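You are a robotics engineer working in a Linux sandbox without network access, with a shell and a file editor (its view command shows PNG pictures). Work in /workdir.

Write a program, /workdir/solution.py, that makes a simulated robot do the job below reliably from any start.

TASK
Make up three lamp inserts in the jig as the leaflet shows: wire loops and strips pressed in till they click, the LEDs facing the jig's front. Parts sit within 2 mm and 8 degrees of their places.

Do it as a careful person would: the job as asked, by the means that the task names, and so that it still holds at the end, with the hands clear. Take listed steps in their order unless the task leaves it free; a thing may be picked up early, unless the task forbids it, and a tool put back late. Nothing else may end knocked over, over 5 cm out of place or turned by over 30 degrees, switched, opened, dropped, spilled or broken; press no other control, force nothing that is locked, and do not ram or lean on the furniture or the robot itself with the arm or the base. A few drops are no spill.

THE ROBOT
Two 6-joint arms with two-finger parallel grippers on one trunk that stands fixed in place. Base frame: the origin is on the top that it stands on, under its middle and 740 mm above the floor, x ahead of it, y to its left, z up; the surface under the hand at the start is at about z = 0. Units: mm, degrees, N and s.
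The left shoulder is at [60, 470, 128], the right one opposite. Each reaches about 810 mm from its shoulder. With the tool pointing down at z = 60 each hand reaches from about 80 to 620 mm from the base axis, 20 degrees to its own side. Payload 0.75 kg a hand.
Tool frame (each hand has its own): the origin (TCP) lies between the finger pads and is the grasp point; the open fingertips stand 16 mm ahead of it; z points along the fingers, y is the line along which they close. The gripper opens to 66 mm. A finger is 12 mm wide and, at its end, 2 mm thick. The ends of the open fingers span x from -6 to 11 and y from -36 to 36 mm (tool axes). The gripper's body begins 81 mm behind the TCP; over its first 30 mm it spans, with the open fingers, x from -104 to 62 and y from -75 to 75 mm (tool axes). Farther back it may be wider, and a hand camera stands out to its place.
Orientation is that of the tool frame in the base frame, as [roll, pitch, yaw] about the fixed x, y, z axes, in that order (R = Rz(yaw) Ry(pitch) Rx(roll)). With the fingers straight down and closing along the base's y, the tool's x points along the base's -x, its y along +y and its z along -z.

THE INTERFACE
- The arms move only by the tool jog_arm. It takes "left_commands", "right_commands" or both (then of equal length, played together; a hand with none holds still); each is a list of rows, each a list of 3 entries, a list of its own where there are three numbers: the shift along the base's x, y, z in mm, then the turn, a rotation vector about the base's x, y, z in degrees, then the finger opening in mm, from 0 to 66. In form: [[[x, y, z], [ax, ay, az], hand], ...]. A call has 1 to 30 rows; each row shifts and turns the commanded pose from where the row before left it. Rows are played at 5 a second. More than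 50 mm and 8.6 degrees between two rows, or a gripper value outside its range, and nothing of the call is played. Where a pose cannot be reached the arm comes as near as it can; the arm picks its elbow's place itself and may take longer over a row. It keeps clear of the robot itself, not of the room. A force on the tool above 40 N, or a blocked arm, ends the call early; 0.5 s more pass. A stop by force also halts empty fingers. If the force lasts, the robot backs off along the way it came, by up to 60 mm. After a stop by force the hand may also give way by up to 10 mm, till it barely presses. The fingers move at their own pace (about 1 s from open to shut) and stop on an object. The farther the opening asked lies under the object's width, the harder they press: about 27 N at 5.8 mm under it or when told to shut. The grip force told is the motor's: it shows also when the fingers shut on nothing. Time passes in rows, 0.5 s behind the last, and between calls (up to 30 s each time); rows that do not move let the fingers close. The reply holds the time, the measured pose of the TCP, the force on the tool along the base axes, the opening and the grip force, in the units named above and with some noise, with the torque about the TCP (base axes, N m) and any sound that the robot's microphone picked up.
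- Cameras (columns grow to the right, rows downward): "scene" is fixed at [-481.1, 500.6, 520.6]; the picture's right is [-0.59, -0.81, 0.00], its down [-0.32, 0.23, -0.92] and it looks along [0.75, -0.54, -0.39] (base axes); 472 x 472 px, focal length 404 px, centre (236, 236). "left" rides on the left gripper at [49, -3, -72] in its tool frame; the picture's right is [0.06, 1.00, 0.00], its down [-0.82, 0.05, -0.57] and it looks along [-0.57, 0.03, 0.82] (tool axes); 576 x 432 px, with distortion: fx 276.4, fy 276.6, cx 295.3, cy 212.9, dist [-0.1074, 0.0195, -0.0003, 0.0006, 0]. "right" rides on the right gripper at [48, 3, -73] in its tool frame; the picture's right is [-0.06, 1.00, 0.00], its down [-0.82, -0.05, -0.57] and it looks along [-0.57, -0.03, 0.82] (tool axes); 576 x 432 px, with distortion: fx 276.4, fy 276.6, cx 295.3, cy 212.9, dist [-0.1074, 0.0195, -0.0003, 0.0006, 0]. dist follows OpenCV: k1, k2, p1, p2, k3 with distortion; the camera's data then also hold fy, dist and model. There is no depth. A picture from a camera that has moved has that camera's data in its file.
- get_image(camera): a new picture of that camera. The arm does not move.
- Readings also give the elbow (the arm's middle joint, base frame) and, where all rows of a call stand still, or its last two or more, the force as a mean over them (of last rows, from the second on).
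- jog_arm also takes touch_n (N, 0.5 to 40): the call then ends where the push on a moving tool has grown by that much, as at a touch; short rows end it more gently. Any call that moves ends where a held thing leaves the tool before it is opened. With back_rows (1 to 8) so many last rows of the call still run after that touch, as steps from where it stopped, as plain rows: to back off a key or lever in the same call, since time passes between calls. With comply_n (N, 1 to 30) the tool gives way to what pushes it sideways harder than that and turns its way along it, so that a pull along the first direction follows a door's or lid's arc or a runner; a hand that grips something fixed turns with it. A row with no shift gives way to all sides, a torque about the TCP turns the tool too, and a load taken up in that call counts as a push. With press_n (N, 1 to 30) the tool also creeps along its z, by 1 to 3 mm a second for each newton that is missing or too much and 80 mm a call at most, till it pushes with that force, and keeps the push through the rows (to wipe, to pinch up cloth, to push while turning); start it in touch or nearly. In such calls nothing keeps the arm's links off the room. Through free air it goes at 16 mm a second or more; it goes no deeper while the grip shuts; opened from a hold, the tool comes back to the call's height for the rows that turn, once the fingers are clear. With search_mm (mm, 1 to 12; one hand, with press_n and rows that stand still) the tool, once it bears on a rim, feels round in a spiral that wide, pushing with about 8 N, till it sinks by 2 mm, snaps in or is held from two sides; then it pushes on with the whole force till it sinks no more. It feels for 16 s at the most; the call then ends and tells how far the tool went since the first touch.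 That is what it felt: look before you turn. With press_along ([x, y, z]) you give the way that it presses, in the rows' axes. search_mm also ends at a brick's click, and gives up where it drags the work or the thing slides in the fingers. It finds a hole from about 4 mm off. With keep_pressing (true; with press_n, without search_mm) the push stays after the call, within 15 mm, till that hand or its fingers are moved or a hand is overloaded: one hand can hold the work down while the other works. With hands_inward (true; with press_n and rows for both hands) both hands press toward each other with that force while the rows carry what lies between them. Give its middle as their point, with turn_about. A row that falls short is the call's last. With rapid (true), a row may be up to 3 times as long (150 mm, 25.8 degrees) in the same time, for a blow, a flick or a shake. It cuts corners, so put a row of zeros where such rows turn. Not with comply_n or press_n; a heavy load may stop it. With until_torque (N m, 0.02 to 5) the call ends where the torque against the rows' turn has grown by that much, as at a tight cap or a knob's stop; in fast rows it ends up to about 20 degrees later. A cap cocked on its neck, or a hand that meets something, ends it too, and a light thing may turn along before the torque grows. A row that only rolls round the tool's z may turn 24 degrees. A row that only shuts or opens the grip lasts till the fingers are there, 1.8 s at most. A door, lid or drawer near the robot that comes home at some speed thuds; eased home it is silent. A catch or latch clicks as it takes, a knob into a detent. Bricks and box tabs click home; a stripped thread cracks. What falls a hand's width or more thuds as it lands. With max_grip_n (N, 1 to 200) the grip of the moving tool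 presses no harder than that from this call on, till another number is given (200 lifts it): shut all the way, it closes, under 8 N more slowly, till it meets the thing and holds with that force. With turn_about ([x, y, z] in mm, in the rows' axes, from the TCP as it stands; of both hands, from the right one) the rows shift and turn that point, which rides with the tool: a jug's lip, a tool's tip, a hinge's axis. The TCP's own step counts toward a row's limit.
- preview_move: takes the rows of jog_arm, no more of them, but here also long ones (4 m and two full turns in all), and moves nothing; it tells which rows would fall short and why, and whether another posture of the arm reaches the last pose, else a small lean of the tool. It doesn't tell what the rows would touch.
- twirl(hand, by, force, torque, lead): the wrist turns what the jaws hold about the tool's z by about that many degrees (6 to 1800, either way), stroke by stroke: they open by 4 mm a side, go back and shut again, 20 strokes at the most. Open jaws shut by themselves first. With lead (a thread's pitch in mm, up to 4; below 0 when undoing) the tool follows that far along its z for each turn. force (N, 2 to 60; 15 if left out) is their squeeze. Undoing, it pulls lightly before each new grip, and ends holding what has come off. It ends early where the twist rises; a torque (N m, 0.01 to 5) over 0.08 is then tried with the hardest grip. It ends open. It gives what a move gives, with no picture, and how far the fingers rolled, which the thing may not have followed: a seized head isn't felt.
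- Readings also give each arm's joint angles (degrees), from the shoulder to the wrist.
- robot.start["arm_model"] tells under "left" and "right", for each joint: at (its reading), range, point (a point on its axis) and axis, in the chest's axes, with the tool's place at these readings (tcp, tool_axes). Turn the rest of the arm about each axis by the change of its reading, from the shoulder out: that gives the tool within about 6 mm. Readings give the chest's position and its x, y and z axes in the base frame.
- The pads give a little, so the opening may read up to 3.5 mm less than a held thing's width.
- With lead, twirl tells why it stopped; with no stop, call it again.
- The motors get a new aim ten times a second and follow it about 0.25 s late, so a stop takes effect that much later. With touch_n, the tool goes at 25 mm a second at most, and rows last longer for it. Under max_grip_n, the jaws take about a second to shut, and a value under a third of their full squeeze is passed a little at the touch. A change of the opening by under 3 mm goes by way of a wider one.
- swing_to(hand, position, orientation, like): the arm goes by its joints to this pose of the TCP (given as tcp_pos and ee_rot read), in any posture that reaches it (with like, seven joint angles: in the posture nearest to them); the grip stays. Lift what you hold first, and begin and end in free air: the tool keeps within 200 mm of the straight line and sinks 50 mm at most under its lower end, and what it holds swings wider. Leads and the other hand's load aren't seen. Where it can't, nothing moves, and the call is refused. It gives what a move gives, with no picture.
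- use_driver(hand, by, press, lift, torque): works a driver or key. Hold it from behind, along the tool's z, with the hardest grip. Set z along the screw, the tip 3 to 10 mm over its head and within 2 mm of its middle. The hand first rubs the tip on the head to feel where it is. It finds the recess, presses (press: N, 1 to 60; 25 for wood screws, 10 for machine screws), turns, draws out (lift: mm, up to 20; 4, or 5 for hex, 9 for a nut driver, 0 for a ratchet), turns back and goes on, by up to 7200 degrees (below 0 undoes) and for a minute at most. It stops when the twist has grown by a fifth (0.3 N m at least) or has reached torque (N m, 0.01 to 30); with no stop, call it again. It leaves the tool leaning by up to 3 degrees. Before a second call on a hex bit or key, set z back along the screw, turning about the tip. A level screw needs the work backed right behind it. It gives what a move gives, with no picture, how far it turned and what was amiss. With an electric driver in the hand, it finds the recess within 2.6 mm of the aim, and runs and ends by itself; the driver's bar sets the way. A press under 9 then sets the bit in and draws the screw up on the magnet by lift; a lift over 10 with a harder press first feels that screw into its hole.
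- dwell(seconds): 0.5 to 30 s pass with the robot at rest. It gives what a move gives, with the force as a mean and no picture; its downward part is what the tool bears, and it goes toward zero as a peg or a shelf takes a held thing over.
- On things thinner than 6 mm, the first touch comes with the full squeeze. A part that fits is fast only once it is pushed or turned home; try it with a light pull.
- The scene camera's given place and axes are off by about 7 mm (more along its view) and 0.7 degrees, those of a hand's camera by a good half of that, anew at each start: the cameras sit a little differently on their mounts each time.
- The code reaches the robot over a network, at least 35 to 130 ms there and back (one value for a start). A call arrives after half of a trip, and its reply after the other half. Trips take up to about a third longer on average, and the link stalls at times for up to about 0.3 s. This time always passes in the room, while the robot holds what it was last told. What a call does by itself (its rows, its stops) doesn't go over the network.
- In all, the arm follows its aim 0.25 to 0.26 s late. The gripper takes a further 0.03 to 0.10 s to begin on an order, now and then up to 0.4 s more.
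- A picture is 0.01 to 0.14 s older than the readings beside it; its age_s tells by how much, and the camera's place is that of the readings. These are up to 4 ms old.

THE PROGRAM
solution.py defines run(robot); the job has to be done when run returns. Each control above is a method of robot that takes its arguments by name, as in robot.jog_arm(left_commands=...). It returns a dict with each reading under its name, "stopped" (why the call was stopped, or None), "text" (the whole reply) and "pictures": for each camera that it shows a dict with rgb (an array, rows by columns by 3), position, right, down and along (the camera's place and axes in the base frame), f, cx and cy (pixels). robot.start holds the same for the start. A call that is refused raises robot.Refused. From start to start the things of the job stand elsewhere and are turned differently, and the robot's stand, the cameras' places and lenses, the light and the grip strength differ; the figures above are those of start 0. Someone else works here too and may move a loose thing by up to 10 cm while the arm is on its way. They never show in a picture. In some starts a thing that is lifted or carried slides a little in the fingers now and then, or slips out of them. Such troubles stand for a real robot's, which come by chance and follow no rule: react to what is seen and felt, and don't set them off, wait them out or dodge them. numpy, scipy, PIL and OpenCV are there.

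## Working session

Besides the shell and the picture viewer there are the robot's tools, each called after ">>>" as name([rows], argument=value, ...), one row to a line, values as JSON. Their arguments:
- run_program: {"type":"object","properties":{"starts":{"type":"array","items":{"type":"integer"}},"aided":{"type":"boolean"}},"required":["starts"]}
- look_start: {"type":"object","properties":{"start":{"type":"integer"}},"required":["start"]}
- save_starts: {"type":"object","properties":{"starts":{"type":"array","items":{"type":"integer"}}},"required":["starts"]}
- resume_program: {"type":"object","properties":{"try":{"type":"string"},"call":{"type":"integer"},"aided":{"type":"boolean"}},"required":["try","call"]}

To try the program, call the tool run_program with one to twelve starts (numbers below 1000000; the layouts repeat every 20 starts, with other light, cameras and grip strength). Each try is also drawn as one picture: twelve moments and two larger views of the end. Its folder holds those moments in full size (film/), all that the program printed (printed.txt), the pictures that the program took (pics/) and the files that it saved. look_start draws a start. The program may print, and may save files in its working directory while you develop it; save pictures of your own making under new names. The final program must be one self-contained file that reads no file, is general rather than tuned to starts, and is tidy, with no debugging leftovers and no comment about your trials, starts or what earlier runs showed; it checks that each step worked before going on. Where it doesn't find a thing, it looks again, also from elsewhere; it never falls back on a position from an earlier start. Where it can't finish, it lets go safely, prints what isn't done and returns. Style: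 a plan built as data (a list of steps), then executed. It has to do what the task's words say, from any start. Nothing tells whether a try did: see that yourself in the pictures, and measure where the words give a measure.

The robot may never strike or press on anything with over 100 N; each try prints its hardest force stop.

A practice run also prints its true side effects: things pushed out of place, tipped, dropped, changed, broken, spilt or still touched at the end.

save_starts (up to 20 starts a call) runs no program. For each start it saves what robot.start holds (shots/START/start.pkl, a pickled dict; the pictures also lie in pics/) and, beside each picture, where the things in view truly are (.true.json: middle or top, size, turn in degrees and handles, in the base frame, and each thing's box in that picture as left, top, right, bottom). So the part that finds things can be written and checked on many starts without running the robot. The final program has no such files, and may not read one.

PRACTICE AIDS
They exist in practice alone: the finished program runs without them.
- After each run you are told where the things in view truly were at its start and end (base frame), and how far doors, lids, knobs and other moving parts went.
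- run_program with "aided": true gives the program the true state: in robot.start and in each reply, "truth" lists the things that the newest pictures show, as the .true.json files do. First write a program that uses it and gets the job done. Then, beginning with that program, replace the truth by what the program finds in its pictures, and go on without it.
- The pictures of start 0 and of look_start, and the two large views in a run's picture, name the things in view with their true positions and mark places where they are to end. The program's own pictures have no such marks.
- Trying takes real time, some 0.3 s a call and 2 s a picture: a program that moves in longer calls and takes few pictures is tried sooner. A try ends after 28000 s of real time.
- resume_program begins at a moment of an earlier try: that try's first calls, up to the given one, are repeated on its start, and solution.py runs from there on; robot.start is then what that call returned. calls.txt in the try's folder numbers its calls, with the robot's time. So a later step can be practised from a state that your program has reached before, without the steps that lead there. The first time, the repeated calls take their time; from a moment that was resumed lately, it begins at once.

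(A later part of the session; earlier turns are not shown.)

View /workdir/view/scenes0.png

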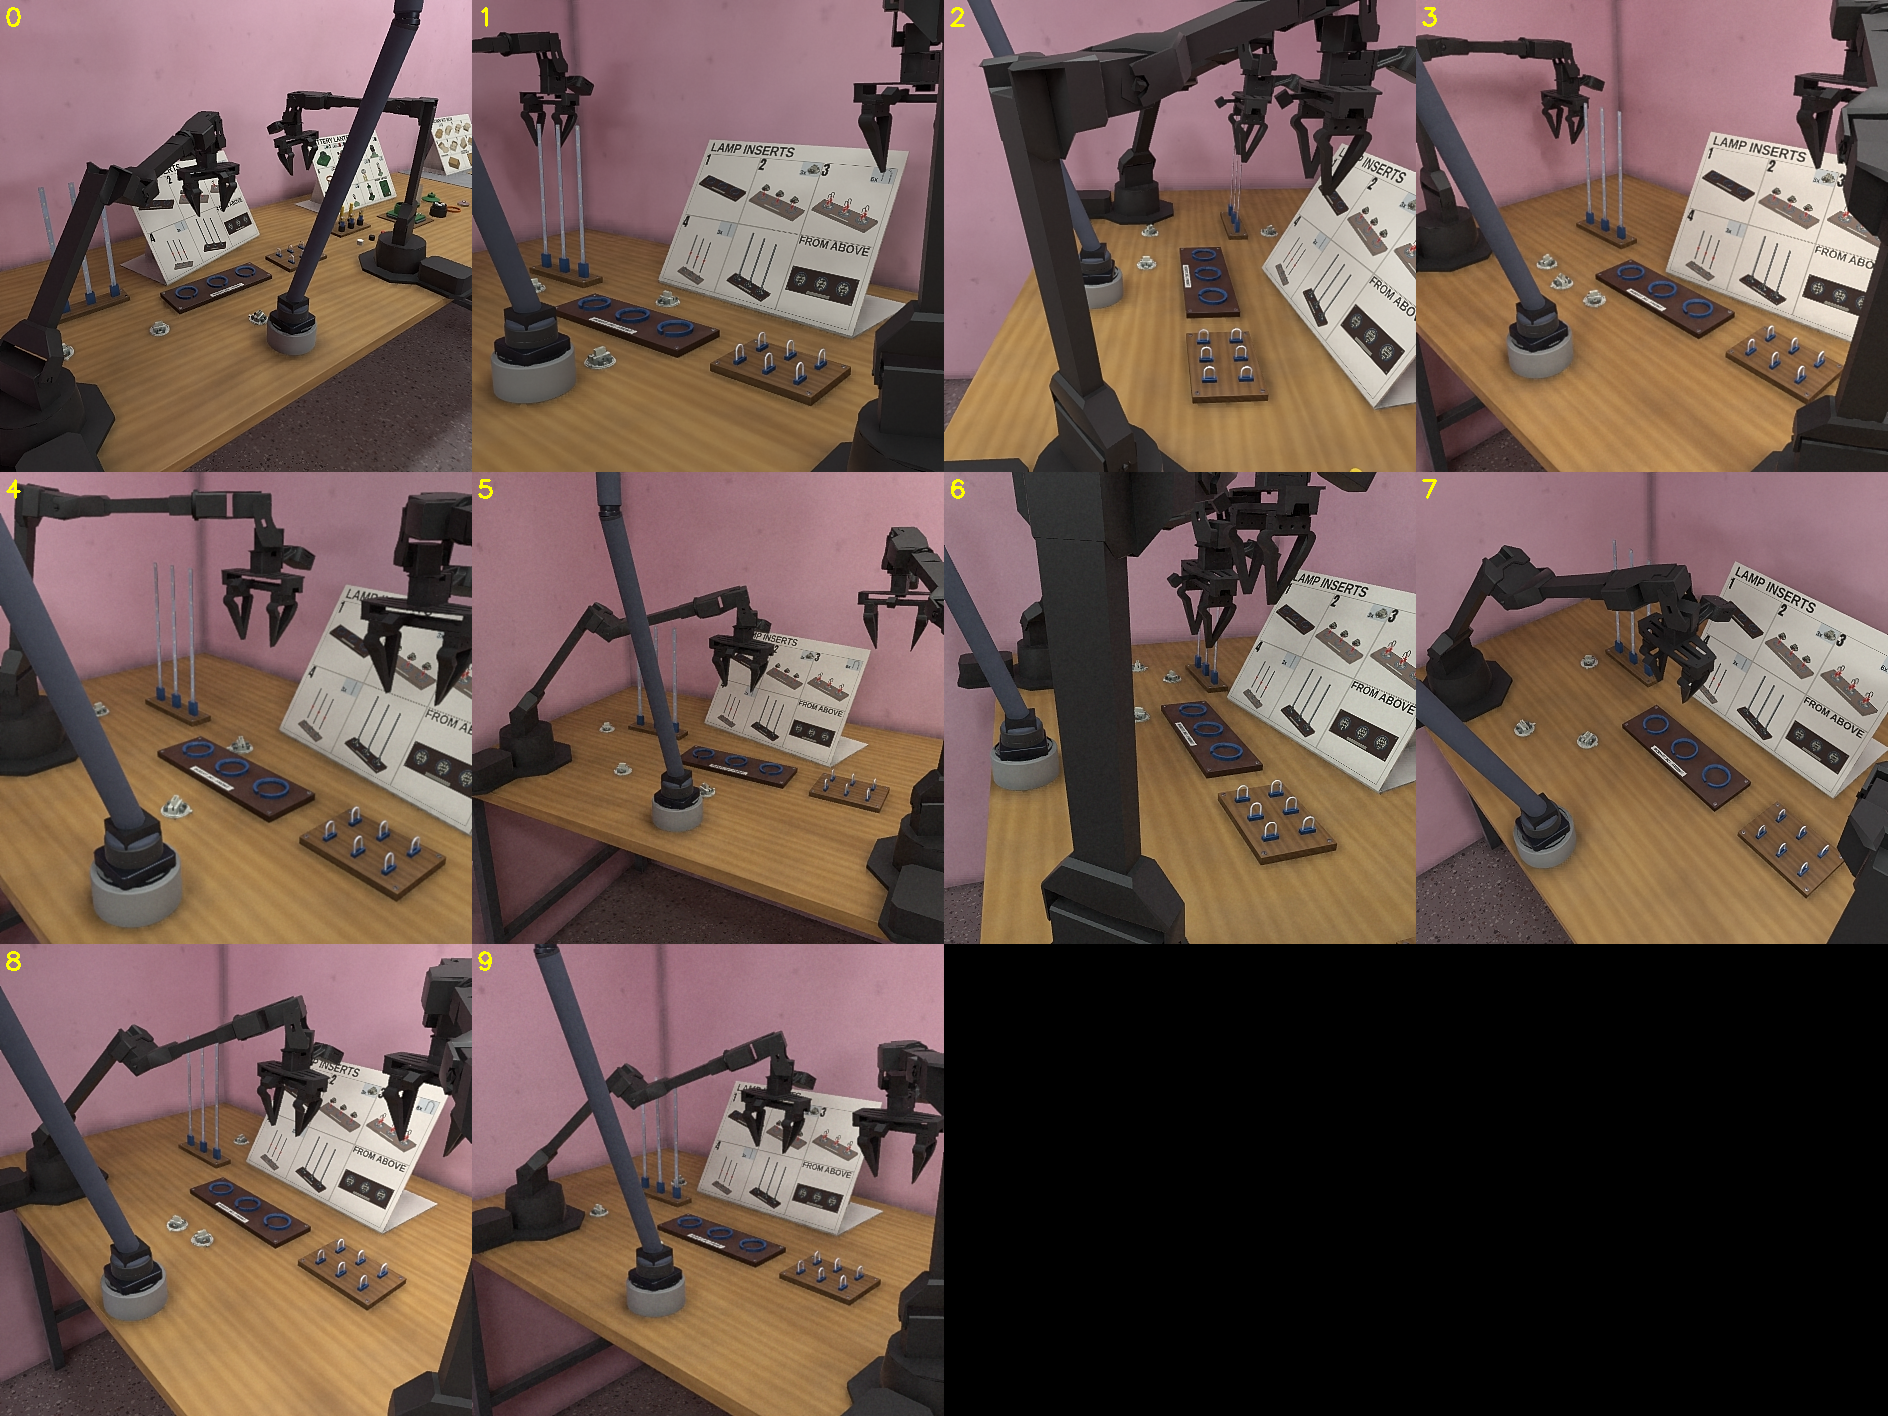

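View /workdir/view/scenes1.png

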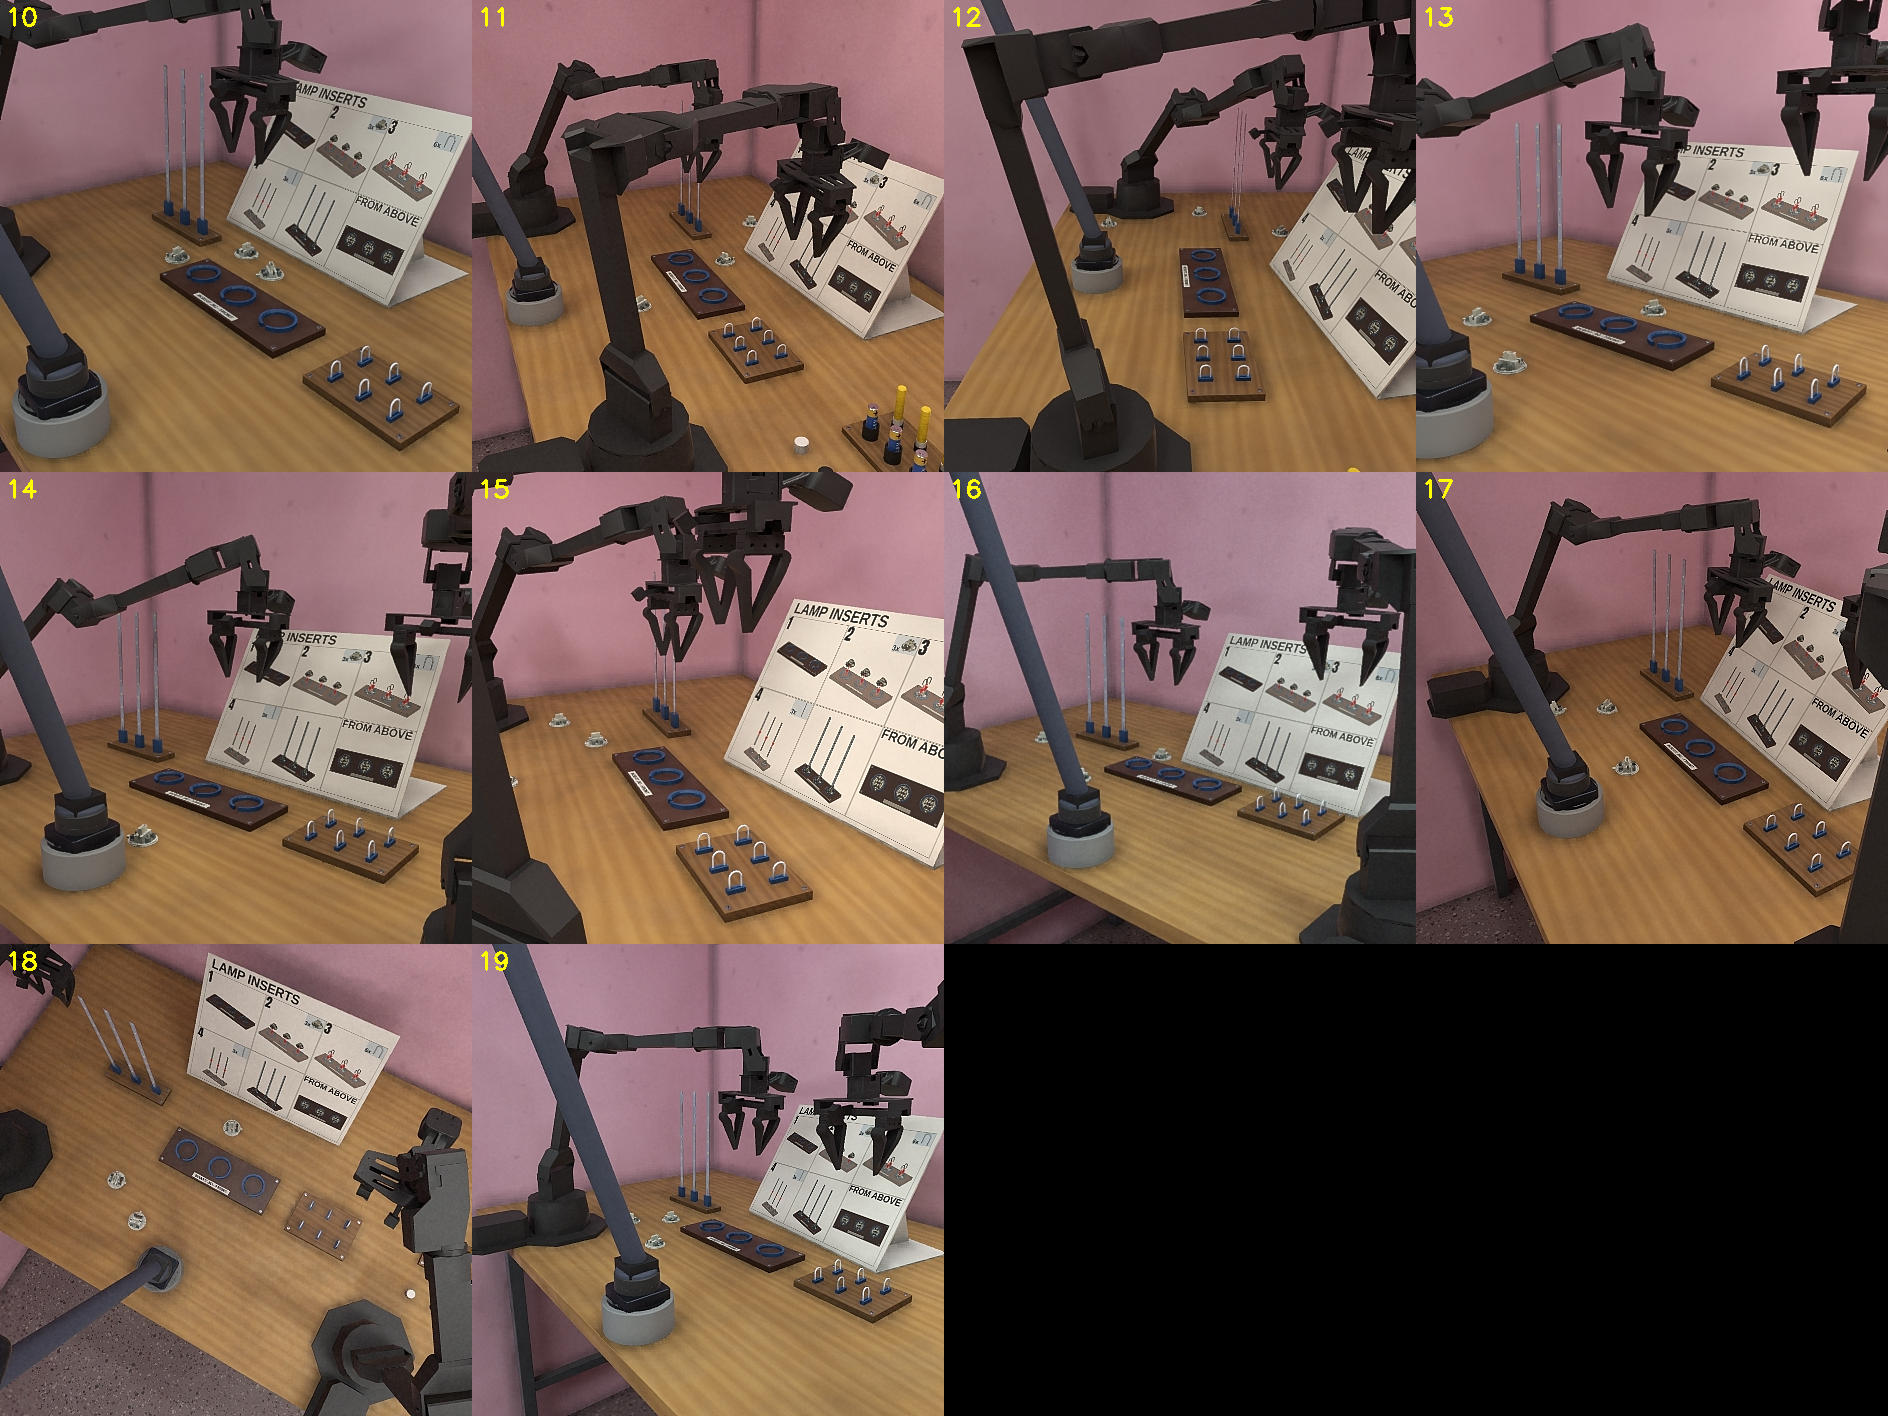

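```bash
cd /workdir; mkdir -p dev; cat > dev/base.py <<'E'
import numpy as np, pickle, cv2, time
from scipy.spatial.transform import Rotation as Rot
np.set_printoptions(precision=2,suppress=True,linewidth=200)
def rpy(a): return Rot.from_euler('xyz',a,degrees=True).as_matrix()
def rv(v): return Rot.from_rotvec(np.asarray(v,float),degrees=True).as_matrix()
def tovec(R): return Rot.from_matrix(R).as_rotvec(degrees=True)
DOWN=np.diag([-1.,1,-1])
def ori(yaw=0,out=0,roll=0): return rv([0,0,yaw])@rv([0,-out,0])@rv([roll,0,0])@DOWN
class X:
    def __init__(s,robot):
        s.r=robot; s.last=robot.start; s.log=[]
        s.cmd={h:s.pose(h) for h in('left','right')}
        s.w={h:s.last[h+'_gripper_width'] for h in('left','right')}
    def pose(s,h): return np.array(s.last[h+'_tcp_pos']),rpy(s.last[h+'_ee_rot'])
    def jog(s,h,rows,**k):
        s.last=s.r.jog_arm(**{h+'_commands':rows},**k)
        return s.last
    def go(s,h,p=None,R=None,w=None,step=30,still=1,**k):
        p0,R0=s.cmd[h]
        p=p0 if p is None else np.array(p,float); R=R0 if R is None else R
        if w is not None: s.w[h]=w
        d=p-p0; a=tovec(R@R0.T)
        n=int(max(1,np.ceil(np.linalg.norm(d)/step),np.ceil(np.linalg.norm(a)/7)))
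        rows=[[list(d/n),list(a/n),min(66,s.w[h])]]*n+[[[0,0,0],[0,0,0],min(66,s.w[h])]]*still
        for i in range(0,len(rows),30): s.jog(h,rows[i:i+30],**k)
        s.cmd[h]=(p,R)
        q,Q=s.pose(h)
        print(h,'t',s.last['time_s'],'cmd',p,'err',q-p,tovec(Q@R.T),'F',s.last[h+'_ft_force'],'w',s.last[h+'_gripper_width'],s.last['stopped'],list(s.last.get('pictures',{})))
    def snap(s,h,tag=''):
        r=s.r.get_image(camera=h)
        s.log.append(dict(tag=tag,cam=h,rep=r,last={k:v for k,v in s.last.items() if k!='pictures'}))
        return r
    def save(s,n='log.pkl'): pickle.dump(s.log,open(n,'wb'))
E
cat > dev/e1.py <<'E'
def run(robot):
    x=X(robot)
    print(robot.start.get('truth'))
    x.go('right',[330,-330,330],ori(0,0))
    print(x.last['text'])
    x.go('left',[287,4,230],ori(0,0))
    r=x.snap('left'); print(r['text'],r.keys())
    # leaflet
    c=np.array([498,-73,133.]); yaw=16
    u=rv([0,0,yaw])@np.array([0,1,0.]); fw=rv([0,0,yaw])@np.array([1,0,0.])
    upv=fw*np.sin(np.radians(27))+np.array([0,0,np.cos(np.radians(27))])
    nrm=-fw*np.cos(np.radians(27))+np.array([0,0,np.sin(np.radians(27))])
    c=c-fw*30
    R=ori(yaw,28)
    x.go('left',c+nrm*160,R); x.snap('left','all')
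    for a,b in [(130,55),(0,55),(-130,55),(-130,-75),(0,-75),(130,-75)]:
        x.go('left',c+u*a+upv*b+nrm*45,R); x.snap('left','leaf')
    x.go('left',c+nrm*160,R)
    x.save()
E
cat dev/base.py dev/e1.py > solution.py
```

```text
(no output)
```

>>> run_program(starts=[0], aided=true)

```text
start 0: the program ran to its end; ended at 17 s after 18 calls; force stops 1, the hardest at 45 N; side effects: none; picture: runs/003_start0/film.png
truly, at the start (base frame, mm): switch cap middle [193.0, 202.0, 11.0], turned -19.0 degrees; switch cap middle [97.0, 8.0, 11.0], turned 22.0 degrees; switch cap middle [232.0, 391.0, 11.0], turned -173.0 degrees; wire loop middle [239.0, -229.0, 24.0], turned -90.0 degrees; light strip middle [367.0, 348.0, 156.0], turned 180.0 degrees; wire loop middle [291.0, -229.0, 24.0], turned -90.0 degrees; light strip middle [367.0, 290.0, 156.0], turned 180.0 degrees; wire loop middle [291.0, -274.0, 24.0], turned -90.0 degrees; wire loop middle [291.0, -321.0, 24.0], turned -90.0 degrees; light strip middle [367.0, 232.0, 156.0], turned 180.0 degrees; led stick middle [357.0, -532.0, 44.0], turned -90.0 degrees; insert leaflet middle [498.0, -73.0, 133.0], turned -74.0 degrees; battery middle [313.0, -532.0, 35.0], turned -90.0 degrees; led stick middle [357.0, -580.0, 44.0], turned -90.0 degrees; battery middle [313.0, -580.0, 35.0], turned -90.0 degrees; white knob middle [220.0, -510.0, 8.0], turned -90.0 degrees
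truly, at the end (base frame, mm): switch cap middle [193.0, 202.0, 11.0], turned -19.0 degrees; switch cap middle [97.0, 8.0, 11.0], turned 22.0 degrees; switch cap middle [232.0, 391.0, 11.0], turned -173.0 degrees; wire loop middle [239.0, -229.0, 24.0], turned -90.0 degrees; wire loop middle [239.0, -274.0, 24.0], turned -90.0 degrees; light strip middle [367.0, 348.0, 156.0], turned 180.0 degrees; wire loop middle [239.0, -319.0, 24.0], turned -90.0 degrees; wire loop middle [291.0, -229.0, 24.0], turned -90.0 degrees; light strip middle [367.0, 290.0, 156.0], turned 180.0 degrees; wire loop middle [291.0, -274.0, 24.0], turned -90.0 degrees; wire loop middle [291.0, -321.0, 24.0], turned -90.0 degrees; light strip middle [363.0, 232.0, 156.0], turned 180.0 degrees; insert leaflet middle [498.0, -73.0, 133.0], turned -74.0 degrees; led stick middle [357.0, -532.0, 44.0], turned -90.0 degrees; battery middle [313.0, -532.0, 35.0], turned -90.0 degrees; led stick middle [357.0, -580.0, 44.0], turned -90.0 degrees
.0, 'tilt': 0, 'foot_top_z': [11.0, 77.0]}, {'name': 'battery', 'centre': [313.0, -580.0, 35.0], 'size': [14.0, 14.0, 50.0], 'yaw': -90.0, 'tilt': 0, 'foot_top_z': [10.0, 60.0]}, {'name': 'white knob', 'centre': [220.0, -510.0, 8.0], 'size': [19.0, 19.0, 15.0], 'yaw': -90.0, 'tilt': 0, 'foot_top_z': [0.0, 15.0]}]
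right t 1.6 cmd [ 330. -330.  330.] err [ 2.3  0.8 -4. ] [-0.6  0.8  0.1] F [-0.5, -1.6, -4.7] w 65.9 None []
time_s: 1.6
left_tcp_pos: [287.8, 4.3, 209.7]
left_ee_rot: [178.7, -0.4, 179.6]
left_ft_force: [-2.5, 4.5, -1.9]
left_moment: [-0.05, -0.06, 0.03]
left_gripper_width: 65.9
left_finger_force: 0.1
left_joint angles: [64.0, 39.3, 0.0, 33.9, -0.1, 108.2, 63.5]
left_elbow: [164.0, 258.0, 323.1]
right_tcp_pos: [332.3, -329.2, 326.0]
right_ee_rot: [-179.4, -0.8, -179.9]
right_ft_force: [-0.5, -1.6, -4.7]
right_moment: [0.1, -0.04, 0.17]
right_gripper_width: 65.9
right_finger_force: 0.1
right_joint angles: [27.5, -6.6, 0.0, 78.7, -0.2, 109.0, 27.3]
right_elbow: [82.0, -458.9, 433.1]
right joints allow a turn about the tool's z of: [140.0, -200.0]
chest position: [-0.1, 0.1, 128.1]
chest axes: [[1.0, 0.0, 0.0], [0.0, 1.0, 0.0], [0.0, 0.0, 1.0]]
left t 2.6 cmd [287.   4. 230.] err [-0.3  1.3  3.8] [-0.1  0.  -0.2] F [-6.5, 14.7, -6.8] w 65.9 None []
taken dict_keys(['stopped', 'text', 'taken', 'truth', 'pictures'])
left t 3.6 cmd [ 332.12 -120.56  205.64] err [-40.22 117.16  24.96] [ -3.85  25.89 -14.84] F [-1.1, 2.2, 0.3] w 65.9 None []
left t 6.1 cmd [418.79  39.53 202.43] err [-39.39 116.37  19.87] [ -3.83  26.5  -14.38] F [8.4, -9.3, 4.2] w 65.9 None []
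left t 7.7 cmd [454.62 -85.44 202.43] err [-50.32 149.94  22.77] [ -4.08  26.16 -14.88] F [-4.4, 4.9, -0.9] w 65.9 None []
left t 8.7 cmd [ 490.46 -210.4   202.43] err [-86.06 274.7   22.77] [ -4.09  26.06 -14.79] F [-4.1, 4.6, -1.1] w 65.9 None []
left t 10.8 cmd [ 433.72 -226.67   86.6 ] err [-85.22 272.47  14.5 ] [ -3.53  26.44 -14.72] F [7.1, -10.4, 1.0] w 65.9 None []
left t 12.7 cmd [ 397.89 -101.71   86.6 ] err [-86.39 273.11  23.5 ] [ -3.84  26.19 -14.61] F [5.6, -7.3, -0.5] w 65.9 None []
left t 14.5 cmd [362.06  23.26  86.6 ] err [-86.16 206.64  25.9 ] [ -2.47  24.8  -24.98] F [-0.4, -2.9, 0.8] w 65.9 stopped in row 5 (left hand): the force on the tool passed its limit at 45 N (the readings are from after the stop); the commanded pose is now the measured one []
left t 16.9 cmd [ 332.12 -120.56  205.64] err [-82.62 212.96  21.36] [ -2.47  25.55 -22.43] F [-3.5, 8.7, -4.7] w 65.9 None []
```

```bash
cd /workdir; ls -R runs/003_start0 | head -60; cut -c1-400 runs/003_start0/calls.txt; python3 -c "
import pickle
L=pickle.load(open('runs/003_start0/log.pkl','rb'))
for l in L[1:5]: print(l['last']['text'],'\n')
print(L[0]['rep']['pictures']['left'].keys())
"
```

```text
runs/003_start0:
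calls.txt
film
film.png
log.pkl
pics
printed.txt
solution.py

runs/003_start0/film:
00_0s.png
01_0s.png
02_6s.png
03_6s.png
04_6s.png
05_6s.png
06_13s.png
07_13s.png
08_13s.png
09_13s.png
10_17s.png
11_17s.png

runs/003_start0/pics:
000_left.json
000_left.png
000_right.json
000_right.png
000_scene.json
000_scene.png
003_left.json
003_left.png
005_left.json
005_left.png
008_left.json
008_left.png
010_left.json
010_left.png
012_left.json
012_left.png
014_left.json
014_left.png
017_left.json
017_left.png
019_left.json
019_left.png
1 1.6 s jog_arm
2 2.6 s jog_arm
3 2.8 s get_image
4 3.6 s jog_arm
5 3.8 s get_image
6 6.1 s jog_arm
7 6.2 s get_image
8 7.7 s jog_arm
9 7.8 s get_image
10 8.7 s jog_arm
11 8.8 s get_image
12 10.8 s jog_arm
13 10.9 s get_image
14 12.7 s jog_arm
15 12.9 s get_image
16 14.5 s jog_arm
17 14.6 s get_image
18 16.9 s jog_arm
time_s: 3.6
left_tcp_pos: [291.9, -3.4, 230.6]
left_ee_rot: [180.0, 1.9, -179.1]
left_ft_force: [-1.1, 2.2, 0.3]
left_moment: [0.04, 0.08, -0.14]
left_gripper_width: 65.9
left_finger_force: 0.1
left_joint angles: [64.6, 46.2, 0.0, 16.4, -1.9, 116.5, 64.6]
left_elbow: [171.0, 236.9, 292.0]
left hand out of reach, approached as far as the arm can: row 1 (row 1: the arm is stretched; short by 18.0 mm and 4.0 degrees)
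right_tcp_pos: [332.3, -329.2, 326.5]
right_ee_rot: [-179.4, -0.7, -179.9]
right_ft_force: [-0.5, -0.9, -3.7]
right_moment: [0.06, -0.04, 0.11]
right_gripper_width: 65.9
right_finger_force: 0.1
right_joint angles: [27.5, -6.7, 0.0, 78.6, -0.2, 109.0, 27.3]
right_elbow: [82.0, -458.9, 433.1]
left joints allow a turn about the tool's z of: [240.0, -110.0]
chest position: [-0.1, 0.1, 128.1]
chest axes: [[1.0, 0.0, 0.0], [0.0, 1.0, 0.0], [0.0, 0.0, 1.0]] 

time_s: 6.1
left_tcp_pos: [379.4, 155.9, 222.3]
left_ee_rot: [179.8, 1.3, -178.7]
left_ft_force: [8.4, -9.3, 4.2]
left_moment: [0.12, 0.03, 0.1]
left_gripper_width: 65.9
left_finger_force: 0.0
left_joint angles: [45.0, 17.4, 0.0, 67.7, -1.0, 94.1, 46.1]
left_elbow: [164.0, 366.0, 396.9]
right_tcp_pos: [332.1, -329.2, 326.9]
right_ee_rot: [-179.4, -0.6, -179.9]
right_ft_force: [-0.2, -1.8, -3.2]
right_moment: [0.1, -0.07, 0.1]
right_gripper_width: 65.9
right_finger_force: 0.0
right_joint angles: [27.5, -6.7, 0.0, 78.5, -0.2, 109.0, 27.3]
right_elbow: [82.0, -458.9, 433.1]
left joints allow a turn about the tool's z of: [220.0, -130.0]
chest position: [-0.1, 0.1, 128.1]
chest axes: [[1.0, 0.0, 0.0], [0.0, 1.0, 0.0], [0.0, 0.0, 1.0]] 

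time_s: 7.7
left_tcp_pos: [404.3, 64.5, 225.2]
left_ee_rot: [-179.8, 1.6, -179.1]
left_ft_force: [-4.4, 4.9, -0.9]
left_moment: [-0.02, -0.01, -0.1]
left_gripper_width: 65.9
left_finger_force: 0.1
left_joint angles: [50.1, 47.6, 0.0, 15.0, -1.2, 116.3, 50.4]
left_elbow: [227.9, 269.0, 286.0]
left hand out of reach, approached as far as the arm can: row 4 (row 4: the arm is stretched; short by 6.0 mm and 0.0 degrees)
right_tcp_pos: [332.1, -329.2, 327.2]
right_ee_rot: [-179.5, -0.5, -179.9]
right_ft_force: [-0.5, -0.4, -2.8]
right_moment: [0.05, -0.03, 0.14]
right_gripper_width: 65.9
right_finger_force: 0.1
right_joint angles: [27.5, -6.7, 0.0, 78.4, -0.2, 109.0, 27.3]
right_elbow: [81.0, -459.1, 432.9]
left joints allow a turn about the tool's z of: [220.0, -120.0]
chest position: [-0.1, 0.1, 128.1]
chest axes: [[1.0, 0.0, 0.0], [0.0, 1.0, 0.0], [0.0, 0.0, 1.0]] 

time_s: 8.7
left_tcp_pos: [404.4, 64.3, 225.2]
left_ee_rot: [-179.8, 1.7, -179.0]
left_ft_force: [-4.1, 4.6, -1.1]
left_moment: [-0.09, -0.01, -0.1]
left_gripper_width: 65.9
left_finger_force: 0.1
left_joint angles: [50.1, 47.9, 0.0, 14.3, -1.3, 116.6, 50.4]
left_elbow: [228.0, 269.0, 284.9]
left hand out of reach, approached as far as the arm can: row 1 (row 1: the arm is stretched; short by 26.0 mm and 0.0 degrees)
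right_tcp_pos: [332.1, -329.2, 327.4]
right_ee_rot: [-179.5, -0.5, -179.9]
right_ft_force: [0.5, -1.2, -2.8]
right_moment: [0.08, -0.06, 0.14]
right_gripper_width: 65.9
right_finger_force: 0.1
right_joint angles: [27.5, -6.7, 0.0, 78.4, -0.2, 109.0, 27.3]
right_elbow: [81.0, -459.1, 432.9]
left joints allow a turn about the tool's z of: [220.0, -120.0]
chest position: [-0.1, 0.1, 128.1]
chest axes: [[1.0, 0.0, 0.0], [0.0, 1.0, 0.0], [0.0, 0.0, 1.0]] 

dict_keys(['position', 'right', 'down', 'along', 'f', 'cx', 'cy', 'fy', 'dist', 'model', 'age_s', 'rgb'])
```

```bash
cd /workdir; cat > dev/kin.py <<'E'
SH={'left':np.array([60.,470,128]),'right':np.array([60.,-470,128])}
def _ry(a): c,s=np.cos(a),np.sin(a); return np.array([[c,0,s],[0,1,0],[-s,0,c]])
def _rz(a): c,s=np.cos(a),np.sin(a); return np.array([[c,-s,0],[s,c,0],[0,0,1]])
L1=np.hypot(300,60); A1=np.arctan2(60,300); L2=300.; L3=199.7
def fk(h,q):
    m=-1 if h=='left' else 1
    q=np.radians(q)
    R=_rz(m*q[0])@_ry(q[1]); e=SH[h]+R@np.array([60.,0,300])
    R=R@_ry(q[3]); w=e+R[:,2]*L2
    R=R@_rz(m*q[4])@_ry(q[5])@_rz(m*q[6])
    return w+R[:,2]*L3,R,e,w
def ik(h,p,R,flip=False):
    m=-1 if h=='left' else 1
    w=np.asarray(p)-R[:,2]*L3-SH[h]
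    a=np.arctan2(w[1],w[0]); r=np.hypot(w[0],w[1]); d=np.linalg.norm(w)
    c=(d*d-L1*L1-L2*L2)/(2*L1*L2)
    if abs(c)>1: return None
    b=np.arccos(c); up=np.arctan2(r,w[2])-np.arctan2(L2*np.sin(b),L1+L2*np.cos(b))
    q1=up-A1; q3=b+A1
    M=(_rz(a)@_ry(q1+q3)).T@R
    s=-1 if flip else 1
    q5=s*np.arccos(np.clip(M[2,2],-1,1)); q4=np.arctan2(s*M[1,2],s*M[0,2]); q6=np.arctan2(s*M[2,1],-s*M[2,0])
    return np.degrees([m*a,q1,0,q3,m*q4,q5,m*q6])
def ray(c,uv):
    uv=np.asarray(uv,float).reshape(-1,1,2)
    K=np.array([[c['f'],0,c['cx']],[0,c.get('fy',c['f']),c['cy']],[0,0,1]])
    n=cv2.undistortPoints(uv,K,np.array(c.get('dist',np.zeros(5)),float)).reshape(-1,2)
    return n[:,:1]*np.array(c['right'])+n[:,1:]*np.array(c['down'])+np.array(c['along'])
def onz(c,uv,z):
    d=ray(c,uv); p=np.array(c['position'])
    return p+d*((z-p[2])/d[:,2:])
E
cat > /tmp/t.py <<'E'
exec(open('dev/base.py').read()); exec(open('dev/kin.py').read())
for s in [0,1,4]:
    d=pickle.load(open(f'shots/{s}/start.pkl','rb'))
    for h in('left','right'):
        p,R,e,w=fk(h,d[h+'_joint angles']); print(p,d[h+'_tcp_pos'],tovec(R@rpy(d[h+'_ee_rot']).T),ik(h,d[h+'_tcp_pos'],rpy(d[h+'_ee_rot'])),d[h+'_joint angles'])
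d=pickle.load(open(f'shots/0/start.pkl','rb'))
print(onz(d['pictures']['left'],[(180,60),(281,62),(380,67),(38,90),(12,27),(515,0)],18))
print(onz(d['pictures']['scene'],[(186,293),(216,283),(245,272),(160,329),(258,318)],18))
E
python3 /tmp/t.py
```

```text
[287.11   3.6  209.22] [287.2, 3.9, 209.6] [ 0.01  0.11 -0.02] [ 64.01  39.15   0.    34.1    0.   108.1   63.51] [64.0, 39.3, 0.0, 33.9, 0.1, 108.2, 63.5]
[ 375.19 -370.62  235.98] [374.6, -370.8, 235.7] [-0.06  0.05  0.1 ] [17.48 -4.96  0.   94.33  0.04 91.77 17.37] [17.5, -4.8, 0.0, 94.1, 0.0, 91.9, 17.3]
[396.5  468.83 262.27] [396.0, 468.9, 261.9] [-0.01 -0.1  -0.1 ] [ 0.19 -3.54  0.   87.71 -0.01 96.92 -0.31] [0.2, -3.5, 0.0, 87.6, 0.0, 96.9, -0.4]
[ 348.28 -331.49  269.2 ] [347.8, -331.6, 269.3] [-0.03  0.03  0.01] [25.61 -6.51  0.   89.6   0.12 98.07 25.62] [25.6, -6.4, 0.0, 89.5, 0.1, 98.1, 25.6]
[369.85 196.37 211.43] [369.4, 196.4, 211.4] [ 0.02 -0.01  0.01] [41.43 11.42  0.   78.41  0.12 91.66 41.42] [41.4, 11.5, 0.0, 78.3, 0.1, 91.7, 41.4]
[ 330.06 -120.71  211.32] [330.1, -121.1, 211.2] [-0.02  0.    0.11] [52.16 17.13  0.   70.23  0.21 93.83 51.67] [52.2, 17.2, 0.0, 70.1, 0.2, 93.9, 51.6]
[[ 264.38  -94.01   18.  ]
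 [ 263.93   -5.9    18.  ]
 [ 262.65   81.63   18.  ]
 [ 288.63 -238.64   18.  ]
 [ 236.52 -240.     18.  ]
 [ 199.04  187.71   18.  ]]
[[264.06 108.71  18.  ]
 [262.14  24.39  18.  ]
 [265.97 -69.21  18.  ]
 [170.64 222.49  18.  ]
 [ 82.76  34.12  18.  ]]
```

```bash
cd /workdir; python3 - <<'E'
s=open('dev/base.py').read()
s=s.replace("        for i in range(0,len(rows),30): s.jog","""        for i in range(1,n+1):
            q=ik(h,p0+d*i/n,rv(a*i/n)@R0)
            if q is None or q[1]>70 or q[3]<16 or q[5]>126: print('UNREACH',h,p,i,n,q); return False
        for i in range(0,len(rows),30): s.jog""")
s=s.replace("s.last['stopped'],list(s.last.get('pictures',{})))","s.last['stopped'],[l for l in s.last['text'].split('\\n') if ': [' not in l and '_s' not in l and 'width' not in l and 'finger_f' not in l])\n        if s.last['stopped']: s.cmd[h]=s.pose(h)\n        return True")
open('dev/base.py','w').write(s)
E
cat > dev/e1.py <<'E'
def run(robot):
    x=X(robot)
    x.go('left',[200,300,200],ori(-45,0))
    c=np.array([518,5,133.]); yaw=-8
    u=rv([0,0,yaw])@np.array([0,1,0.]); fw=rv([0,0,yaw])@np.array([1,0,0.])
    upv=fw*np.sin(np.radians(27))+np.array([0,0,np.cos(np.radians(27))])
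    nrm=-fw*np.cos(np.radians(27))+np.array([0,0,np.sin(np.radians(27))])
    c=c-fw*30
    R=ori(yaw,28)
    h='right'
    x.go(h,c+nrm*160-u*60,R); x.snap(h,'all')
    for a,b in [(-130,55),(-130,-65),(0,-65),(0,55),(110,-65)]:
        x.go(h,c+u*a+upv*b+nrm*35,R); x.snap(h,'leaf')
    x.go(h,[330,-120,150],ori())
    x.go(h,[265,-124,90],ori()); x.snap(h,'loops')
    x.go(h,[239,-124,60],ori()); x.snap(h,'loops')
    x.go(h,[239,-124,60],ori(90)); x.snap(h,'loops')
    x.go(h,[239,-164,160],ori())
    h='left'
    x.go(h,[140,142,100],ori(-55)); x.snap(h,'cap')
    x.go(h,[140,122,45],ori(-55)); x.snap(h,'cap')
    x.go(h,[140,122,45],ori(-145)); x.snap(h,'cap')
    x.go(h,[200,200,100],ori(-45))
    x.go(h,[265,238,45],ori(0)); x.snap(h,'ring')
    x.go(h,[285,150,100],ori(0)); x.snap(h,'ring')
    x.go(h,[200,300,100],ori(0))
    x.go(h,[280,440,70],ori(0,30)); x.snap(h,'strip')
    x.go(h,[330,440,50],ori(0,50)); x.snap(h,'strip')
    x.go(h,[280,440,70],ori(0,30))
    x.save()
E
cat dev/base.py dev/kin.py dev/e1.py > solution.py
```

```text
(no output)
```

>>> run_program(starts=[4], aided=true)

```text
start 4: the program ran to its end; ended at 42 s after 36 calls; force stops 0; side effects: none; picture: runs/004_start4/film.png
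truly, at the start (base frame, mm): switch cap middle [346.0, 219.0, 11.0], turned 146.0 degrees; switch cap middle [241.0, 549.0, 11.0], turned 97.0 degrees; switch cap middle [140.0, 122.0, 11.0], turned -55.0 degrees; wire loop middle [239.0, -79.0, 24.0], turned -90.0 degrees; wire loop middle [239.0, -124.0, 24.0], turned -90.0 degrees; light strip middle [367.0, 498.0, 156.0], turned 180.0 degrees; wire loop middle [239.0, -169.0, 24.0], turned -90.0 degrees; wire loop middle [291.0, -79.0, 24.0], turned -90.0 degrees; light strip middle [367.0, 440.0, 156.0], turned 180.0 degrees; wire loop middle [291.0, -124.0, 24.0], turned -90.0 degrees; wire loop middle [291.0, -171.0, 24.0], turned -90.0 degrees; light strip middle [367.0, 382.0, 156.0], turned 180.0 degrees; insert leaflet middle [518.0, 5.0, 133.0], turned -98.0 degrees; led stick middle [357.0, -382.0, 44.0], turned -90.0 degrees; battery middle [313.0, -382.0, 35.0], turned -90.0 degrees; white knob middle [220.0, -360.0, 8.0], turned -90.0 degrees
truly, at the end (base frame, mm): switch cap middle [346.0, 219.0, 11.0], turned 146.0 degrees; switch cap middle [241.0, 549.0, 11.0], turned 97.0 degrees; switch cap middle [140.0, 122.0, 11.0], turned -55.0 degrees; wire loop middle [239.0, -79.0, 24.0], turned -90.0 degrees; wire loop middle [239.0, -124.0, 24.0], turned -90.0 degrees; light strip middle [367.0, 498.0, 156.0], turned 180.0 degrees; wire loop middle [239.0, -169.0, 24.0], turned -90.0 degrees; wire loop middle [291.0, -79.0, 24.0], turned -90.0 degrees; light strip middle [367.0, 440.0, 156.0], turned 180.0 degrees; wire loop middle [291.0, -124.0, 24.0], turned -90.0 degrees; wire loop middle [291.0, -171.0, 24.0], turned -90.0 degrees; light strip middle [367.0, 382.0, 156.0], turned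 180.0 degrees; white knob middle [220.0, -360.0, 8.0], turned -90.0 degrees; battery middle [313.0, -382.0, 35.0], turned -90.0 degrees; black knob middle [220.0, -420.0, 8.0], turned -90.0 degrees; battery middle [313.0, -430.0, 35.0], turned -90.0 degrees
left t 2.2 cmd [200. 300. 200.] err [ 1.4 -1.7  4.6] [-0.64  0.35  0.7 ] F [3.3, -2.9, 2.9] w 65.9 None []
right t 3.9 cmd [338.77 -30.4  205.64] err [-1.07 -3.   -1.54] [-0.53  0.07  0.92] F [-3.1, -10.7, -3.3] w 65.9 None []
right t 5.9 cmd [ 464.04 -118.69  197.9 ] err [-0.14 -0.71 -8.8 ] [-0.38  0.46  0.17] F [5.9, 7.1, 1.7] w 65.9 None []
right t 7.5 cmd [ 410.1  -111.11   90.97] err [-1.   -3.89 -3.87] [-0.57  0.38  0.47] F [5.8, 7.5, -0.9] w 65.9 None []
right t 9.4 cmd [428.19  17.62  90.97] err [-1.59 -3.82 -3.27] [-0.19 -0.07  0.11] F [-8.2, -14.1, -1.1] w 65.9 None []
UNREACH right [482.14  10.04 197.9 ] 2 4 None
UNREACH right [443.5  126.55  90.97] 1 4 None
right t 11.6 cmd [ 330. -120.  150.] err [-0.7  0.6 -4.3] [-0.3  0.1  0.1] F [5.7, 8.2, 0.0] w 65.9 None []
right t 12.9 cmd [ 265. -124.   90.] err [ 0.  -2.1 -1.2] [-0.3  0.1  0.3] F [4.7, 6.7, -0.3] w 65.9 None []
right t 14.2 cmd [ 239. -124.   60.] err [-0.1 -1.6  1.7] [-0.1 -0.1  0.2] F [3.8, 5.9, 0.0] w 65.9 None []
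right t 17.6 cmd [ 239. -124.   60.] err [-4.5 -3.8  1.1] [-0.3  1.6 -0.1] F [-3.2, -4.1, -1.9] w 65.9 None []
right t 21.0 cmd [ 239. -164.  160.] err [-2.5 -2.4 -3. ] [-0.5  0.2  0.7] F [0.5, -0.2, -4.7] w 65.9 None []
left t 23.1 cmd [140. 142. 100.] err [-0.9  4.3  1.6] [0.02 0.5  0.2 ] F [-1.2, 6.9, -1.7] w 65.9 None []
left t 24.4 cmd [140. 122.  45.] err [ 1.2 -0.3  6.1] [-0.67  0.26 -0.1 ] F [2.3, -1.6, 2.9] w 65.9 None []
left t 27.8 cmd [140. 122.  45.] err [-1.8  4.4  2.3] [ 1.35  1.56 -0.11] F [-1.9, 2.9, 1.7] w 65.9 None []
left t 31.6 cmd [200. 200. 100.] err [-1.5 -1.7  2.4] [-0.07  0.5  -0.3 ] F [3.3, -6.1, -0.5] w 65.9 None []
left t 33.7 cmd [265. 238.  45.] err [-2.  -1.   5.2] [-0.3 -0.4 -0.4] F [-0.7, -0.9, 3.1] w 65.9 None []
left t 35.4 cmd [285. 150. 100.] err [-3.2  4.   1.5] [ 0.3  0.1 -0.1] F [-3.6, 7.4, -1.8] w 65.9 None []
left t 37.4 cmd [200. 300. 100.] err [ 0.3 -1.9  5. ] [-0.3 -0.3 -0. ] F [3.0, -5.1, 0.3] w 65.9 None []
left t 39.3 cmd [280. 440.  70.] err [-1.8 -2.4  6. ] [-0.69 -0.3  -0.1 ] F [3.9, -2.7, 0.4] w 65.9 None []
left t 40.4 cmd [330. 440.  50.] err [-22.1  -0.1  16.8] [-0.75  7.59  0.08] F [1.1, -0.3, 1.7] w 65.9 None ["left hand out of reach, approached as far as the arm can: row 2 (row 2: the arm can't take that pose from this posture; short by 4.0 mm and 2.0 degrees)"]
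left t 41.9 cmd [280. 440.  70.] err [-26.2  -1.5   9.7] [-0.53  8.6  -0.36] F [-0.6, -1.9, -5.3] w 65.9 None []
```

```bash
cd /workdir; cat > dev/show.py <<'E'
import pickle,sys,cv2,numpy as np
def sheet(ims,out,cols=2):
    h=max(i.shape[0] for i in ims); w=max(i.shape[1] for i in ims)
    ims=[np.pad(i,((0,h-i.shape[0]),(0,w-i.shape[1]),(0,0))) for i in ims]
    while len(ims)%cols: ims.append(ims[0]*0)
    cv2.imwrite(out,np.vstack([np.hstack(ims[i:i+cols]) for i in range(0,len(ims),cols)])[:,:,::-1])
def crop(im,x0,y0,x1,y1,k=3,rot=False,gamma=1):
    c=im[max(0,y0):y1,max(0,x0):x1]
    if gamma!=1: c=(255*(c/255.)**gamma).astype(np.uint8)
    c=cv2.resize(c,None,fx=k,fy=k,interpolation=cv2.INTER_CUBIC)
    return np.ascontiguousarray(c[::-1,::-1] if rot else c)
def load(run):
    L=pickle.load(open(f'runs/{run}/log.pkl','rb'))
    return L,[l['rep']['pictures'][l['cam']]['rgb'] for l in L]
E
python3 -c "
exec(open('dev/show.py').read())
L,I=load('004_start4')
sheet([crop(I[i],0,0,576,432,1.6,True) for i in (0,1,2,3)],'view/a.png')
sheet([crop(I[i],0,0,576,432,1,False) for i in range(6,16)],'view/b.png',3)
"
```

```text
(no output)
```

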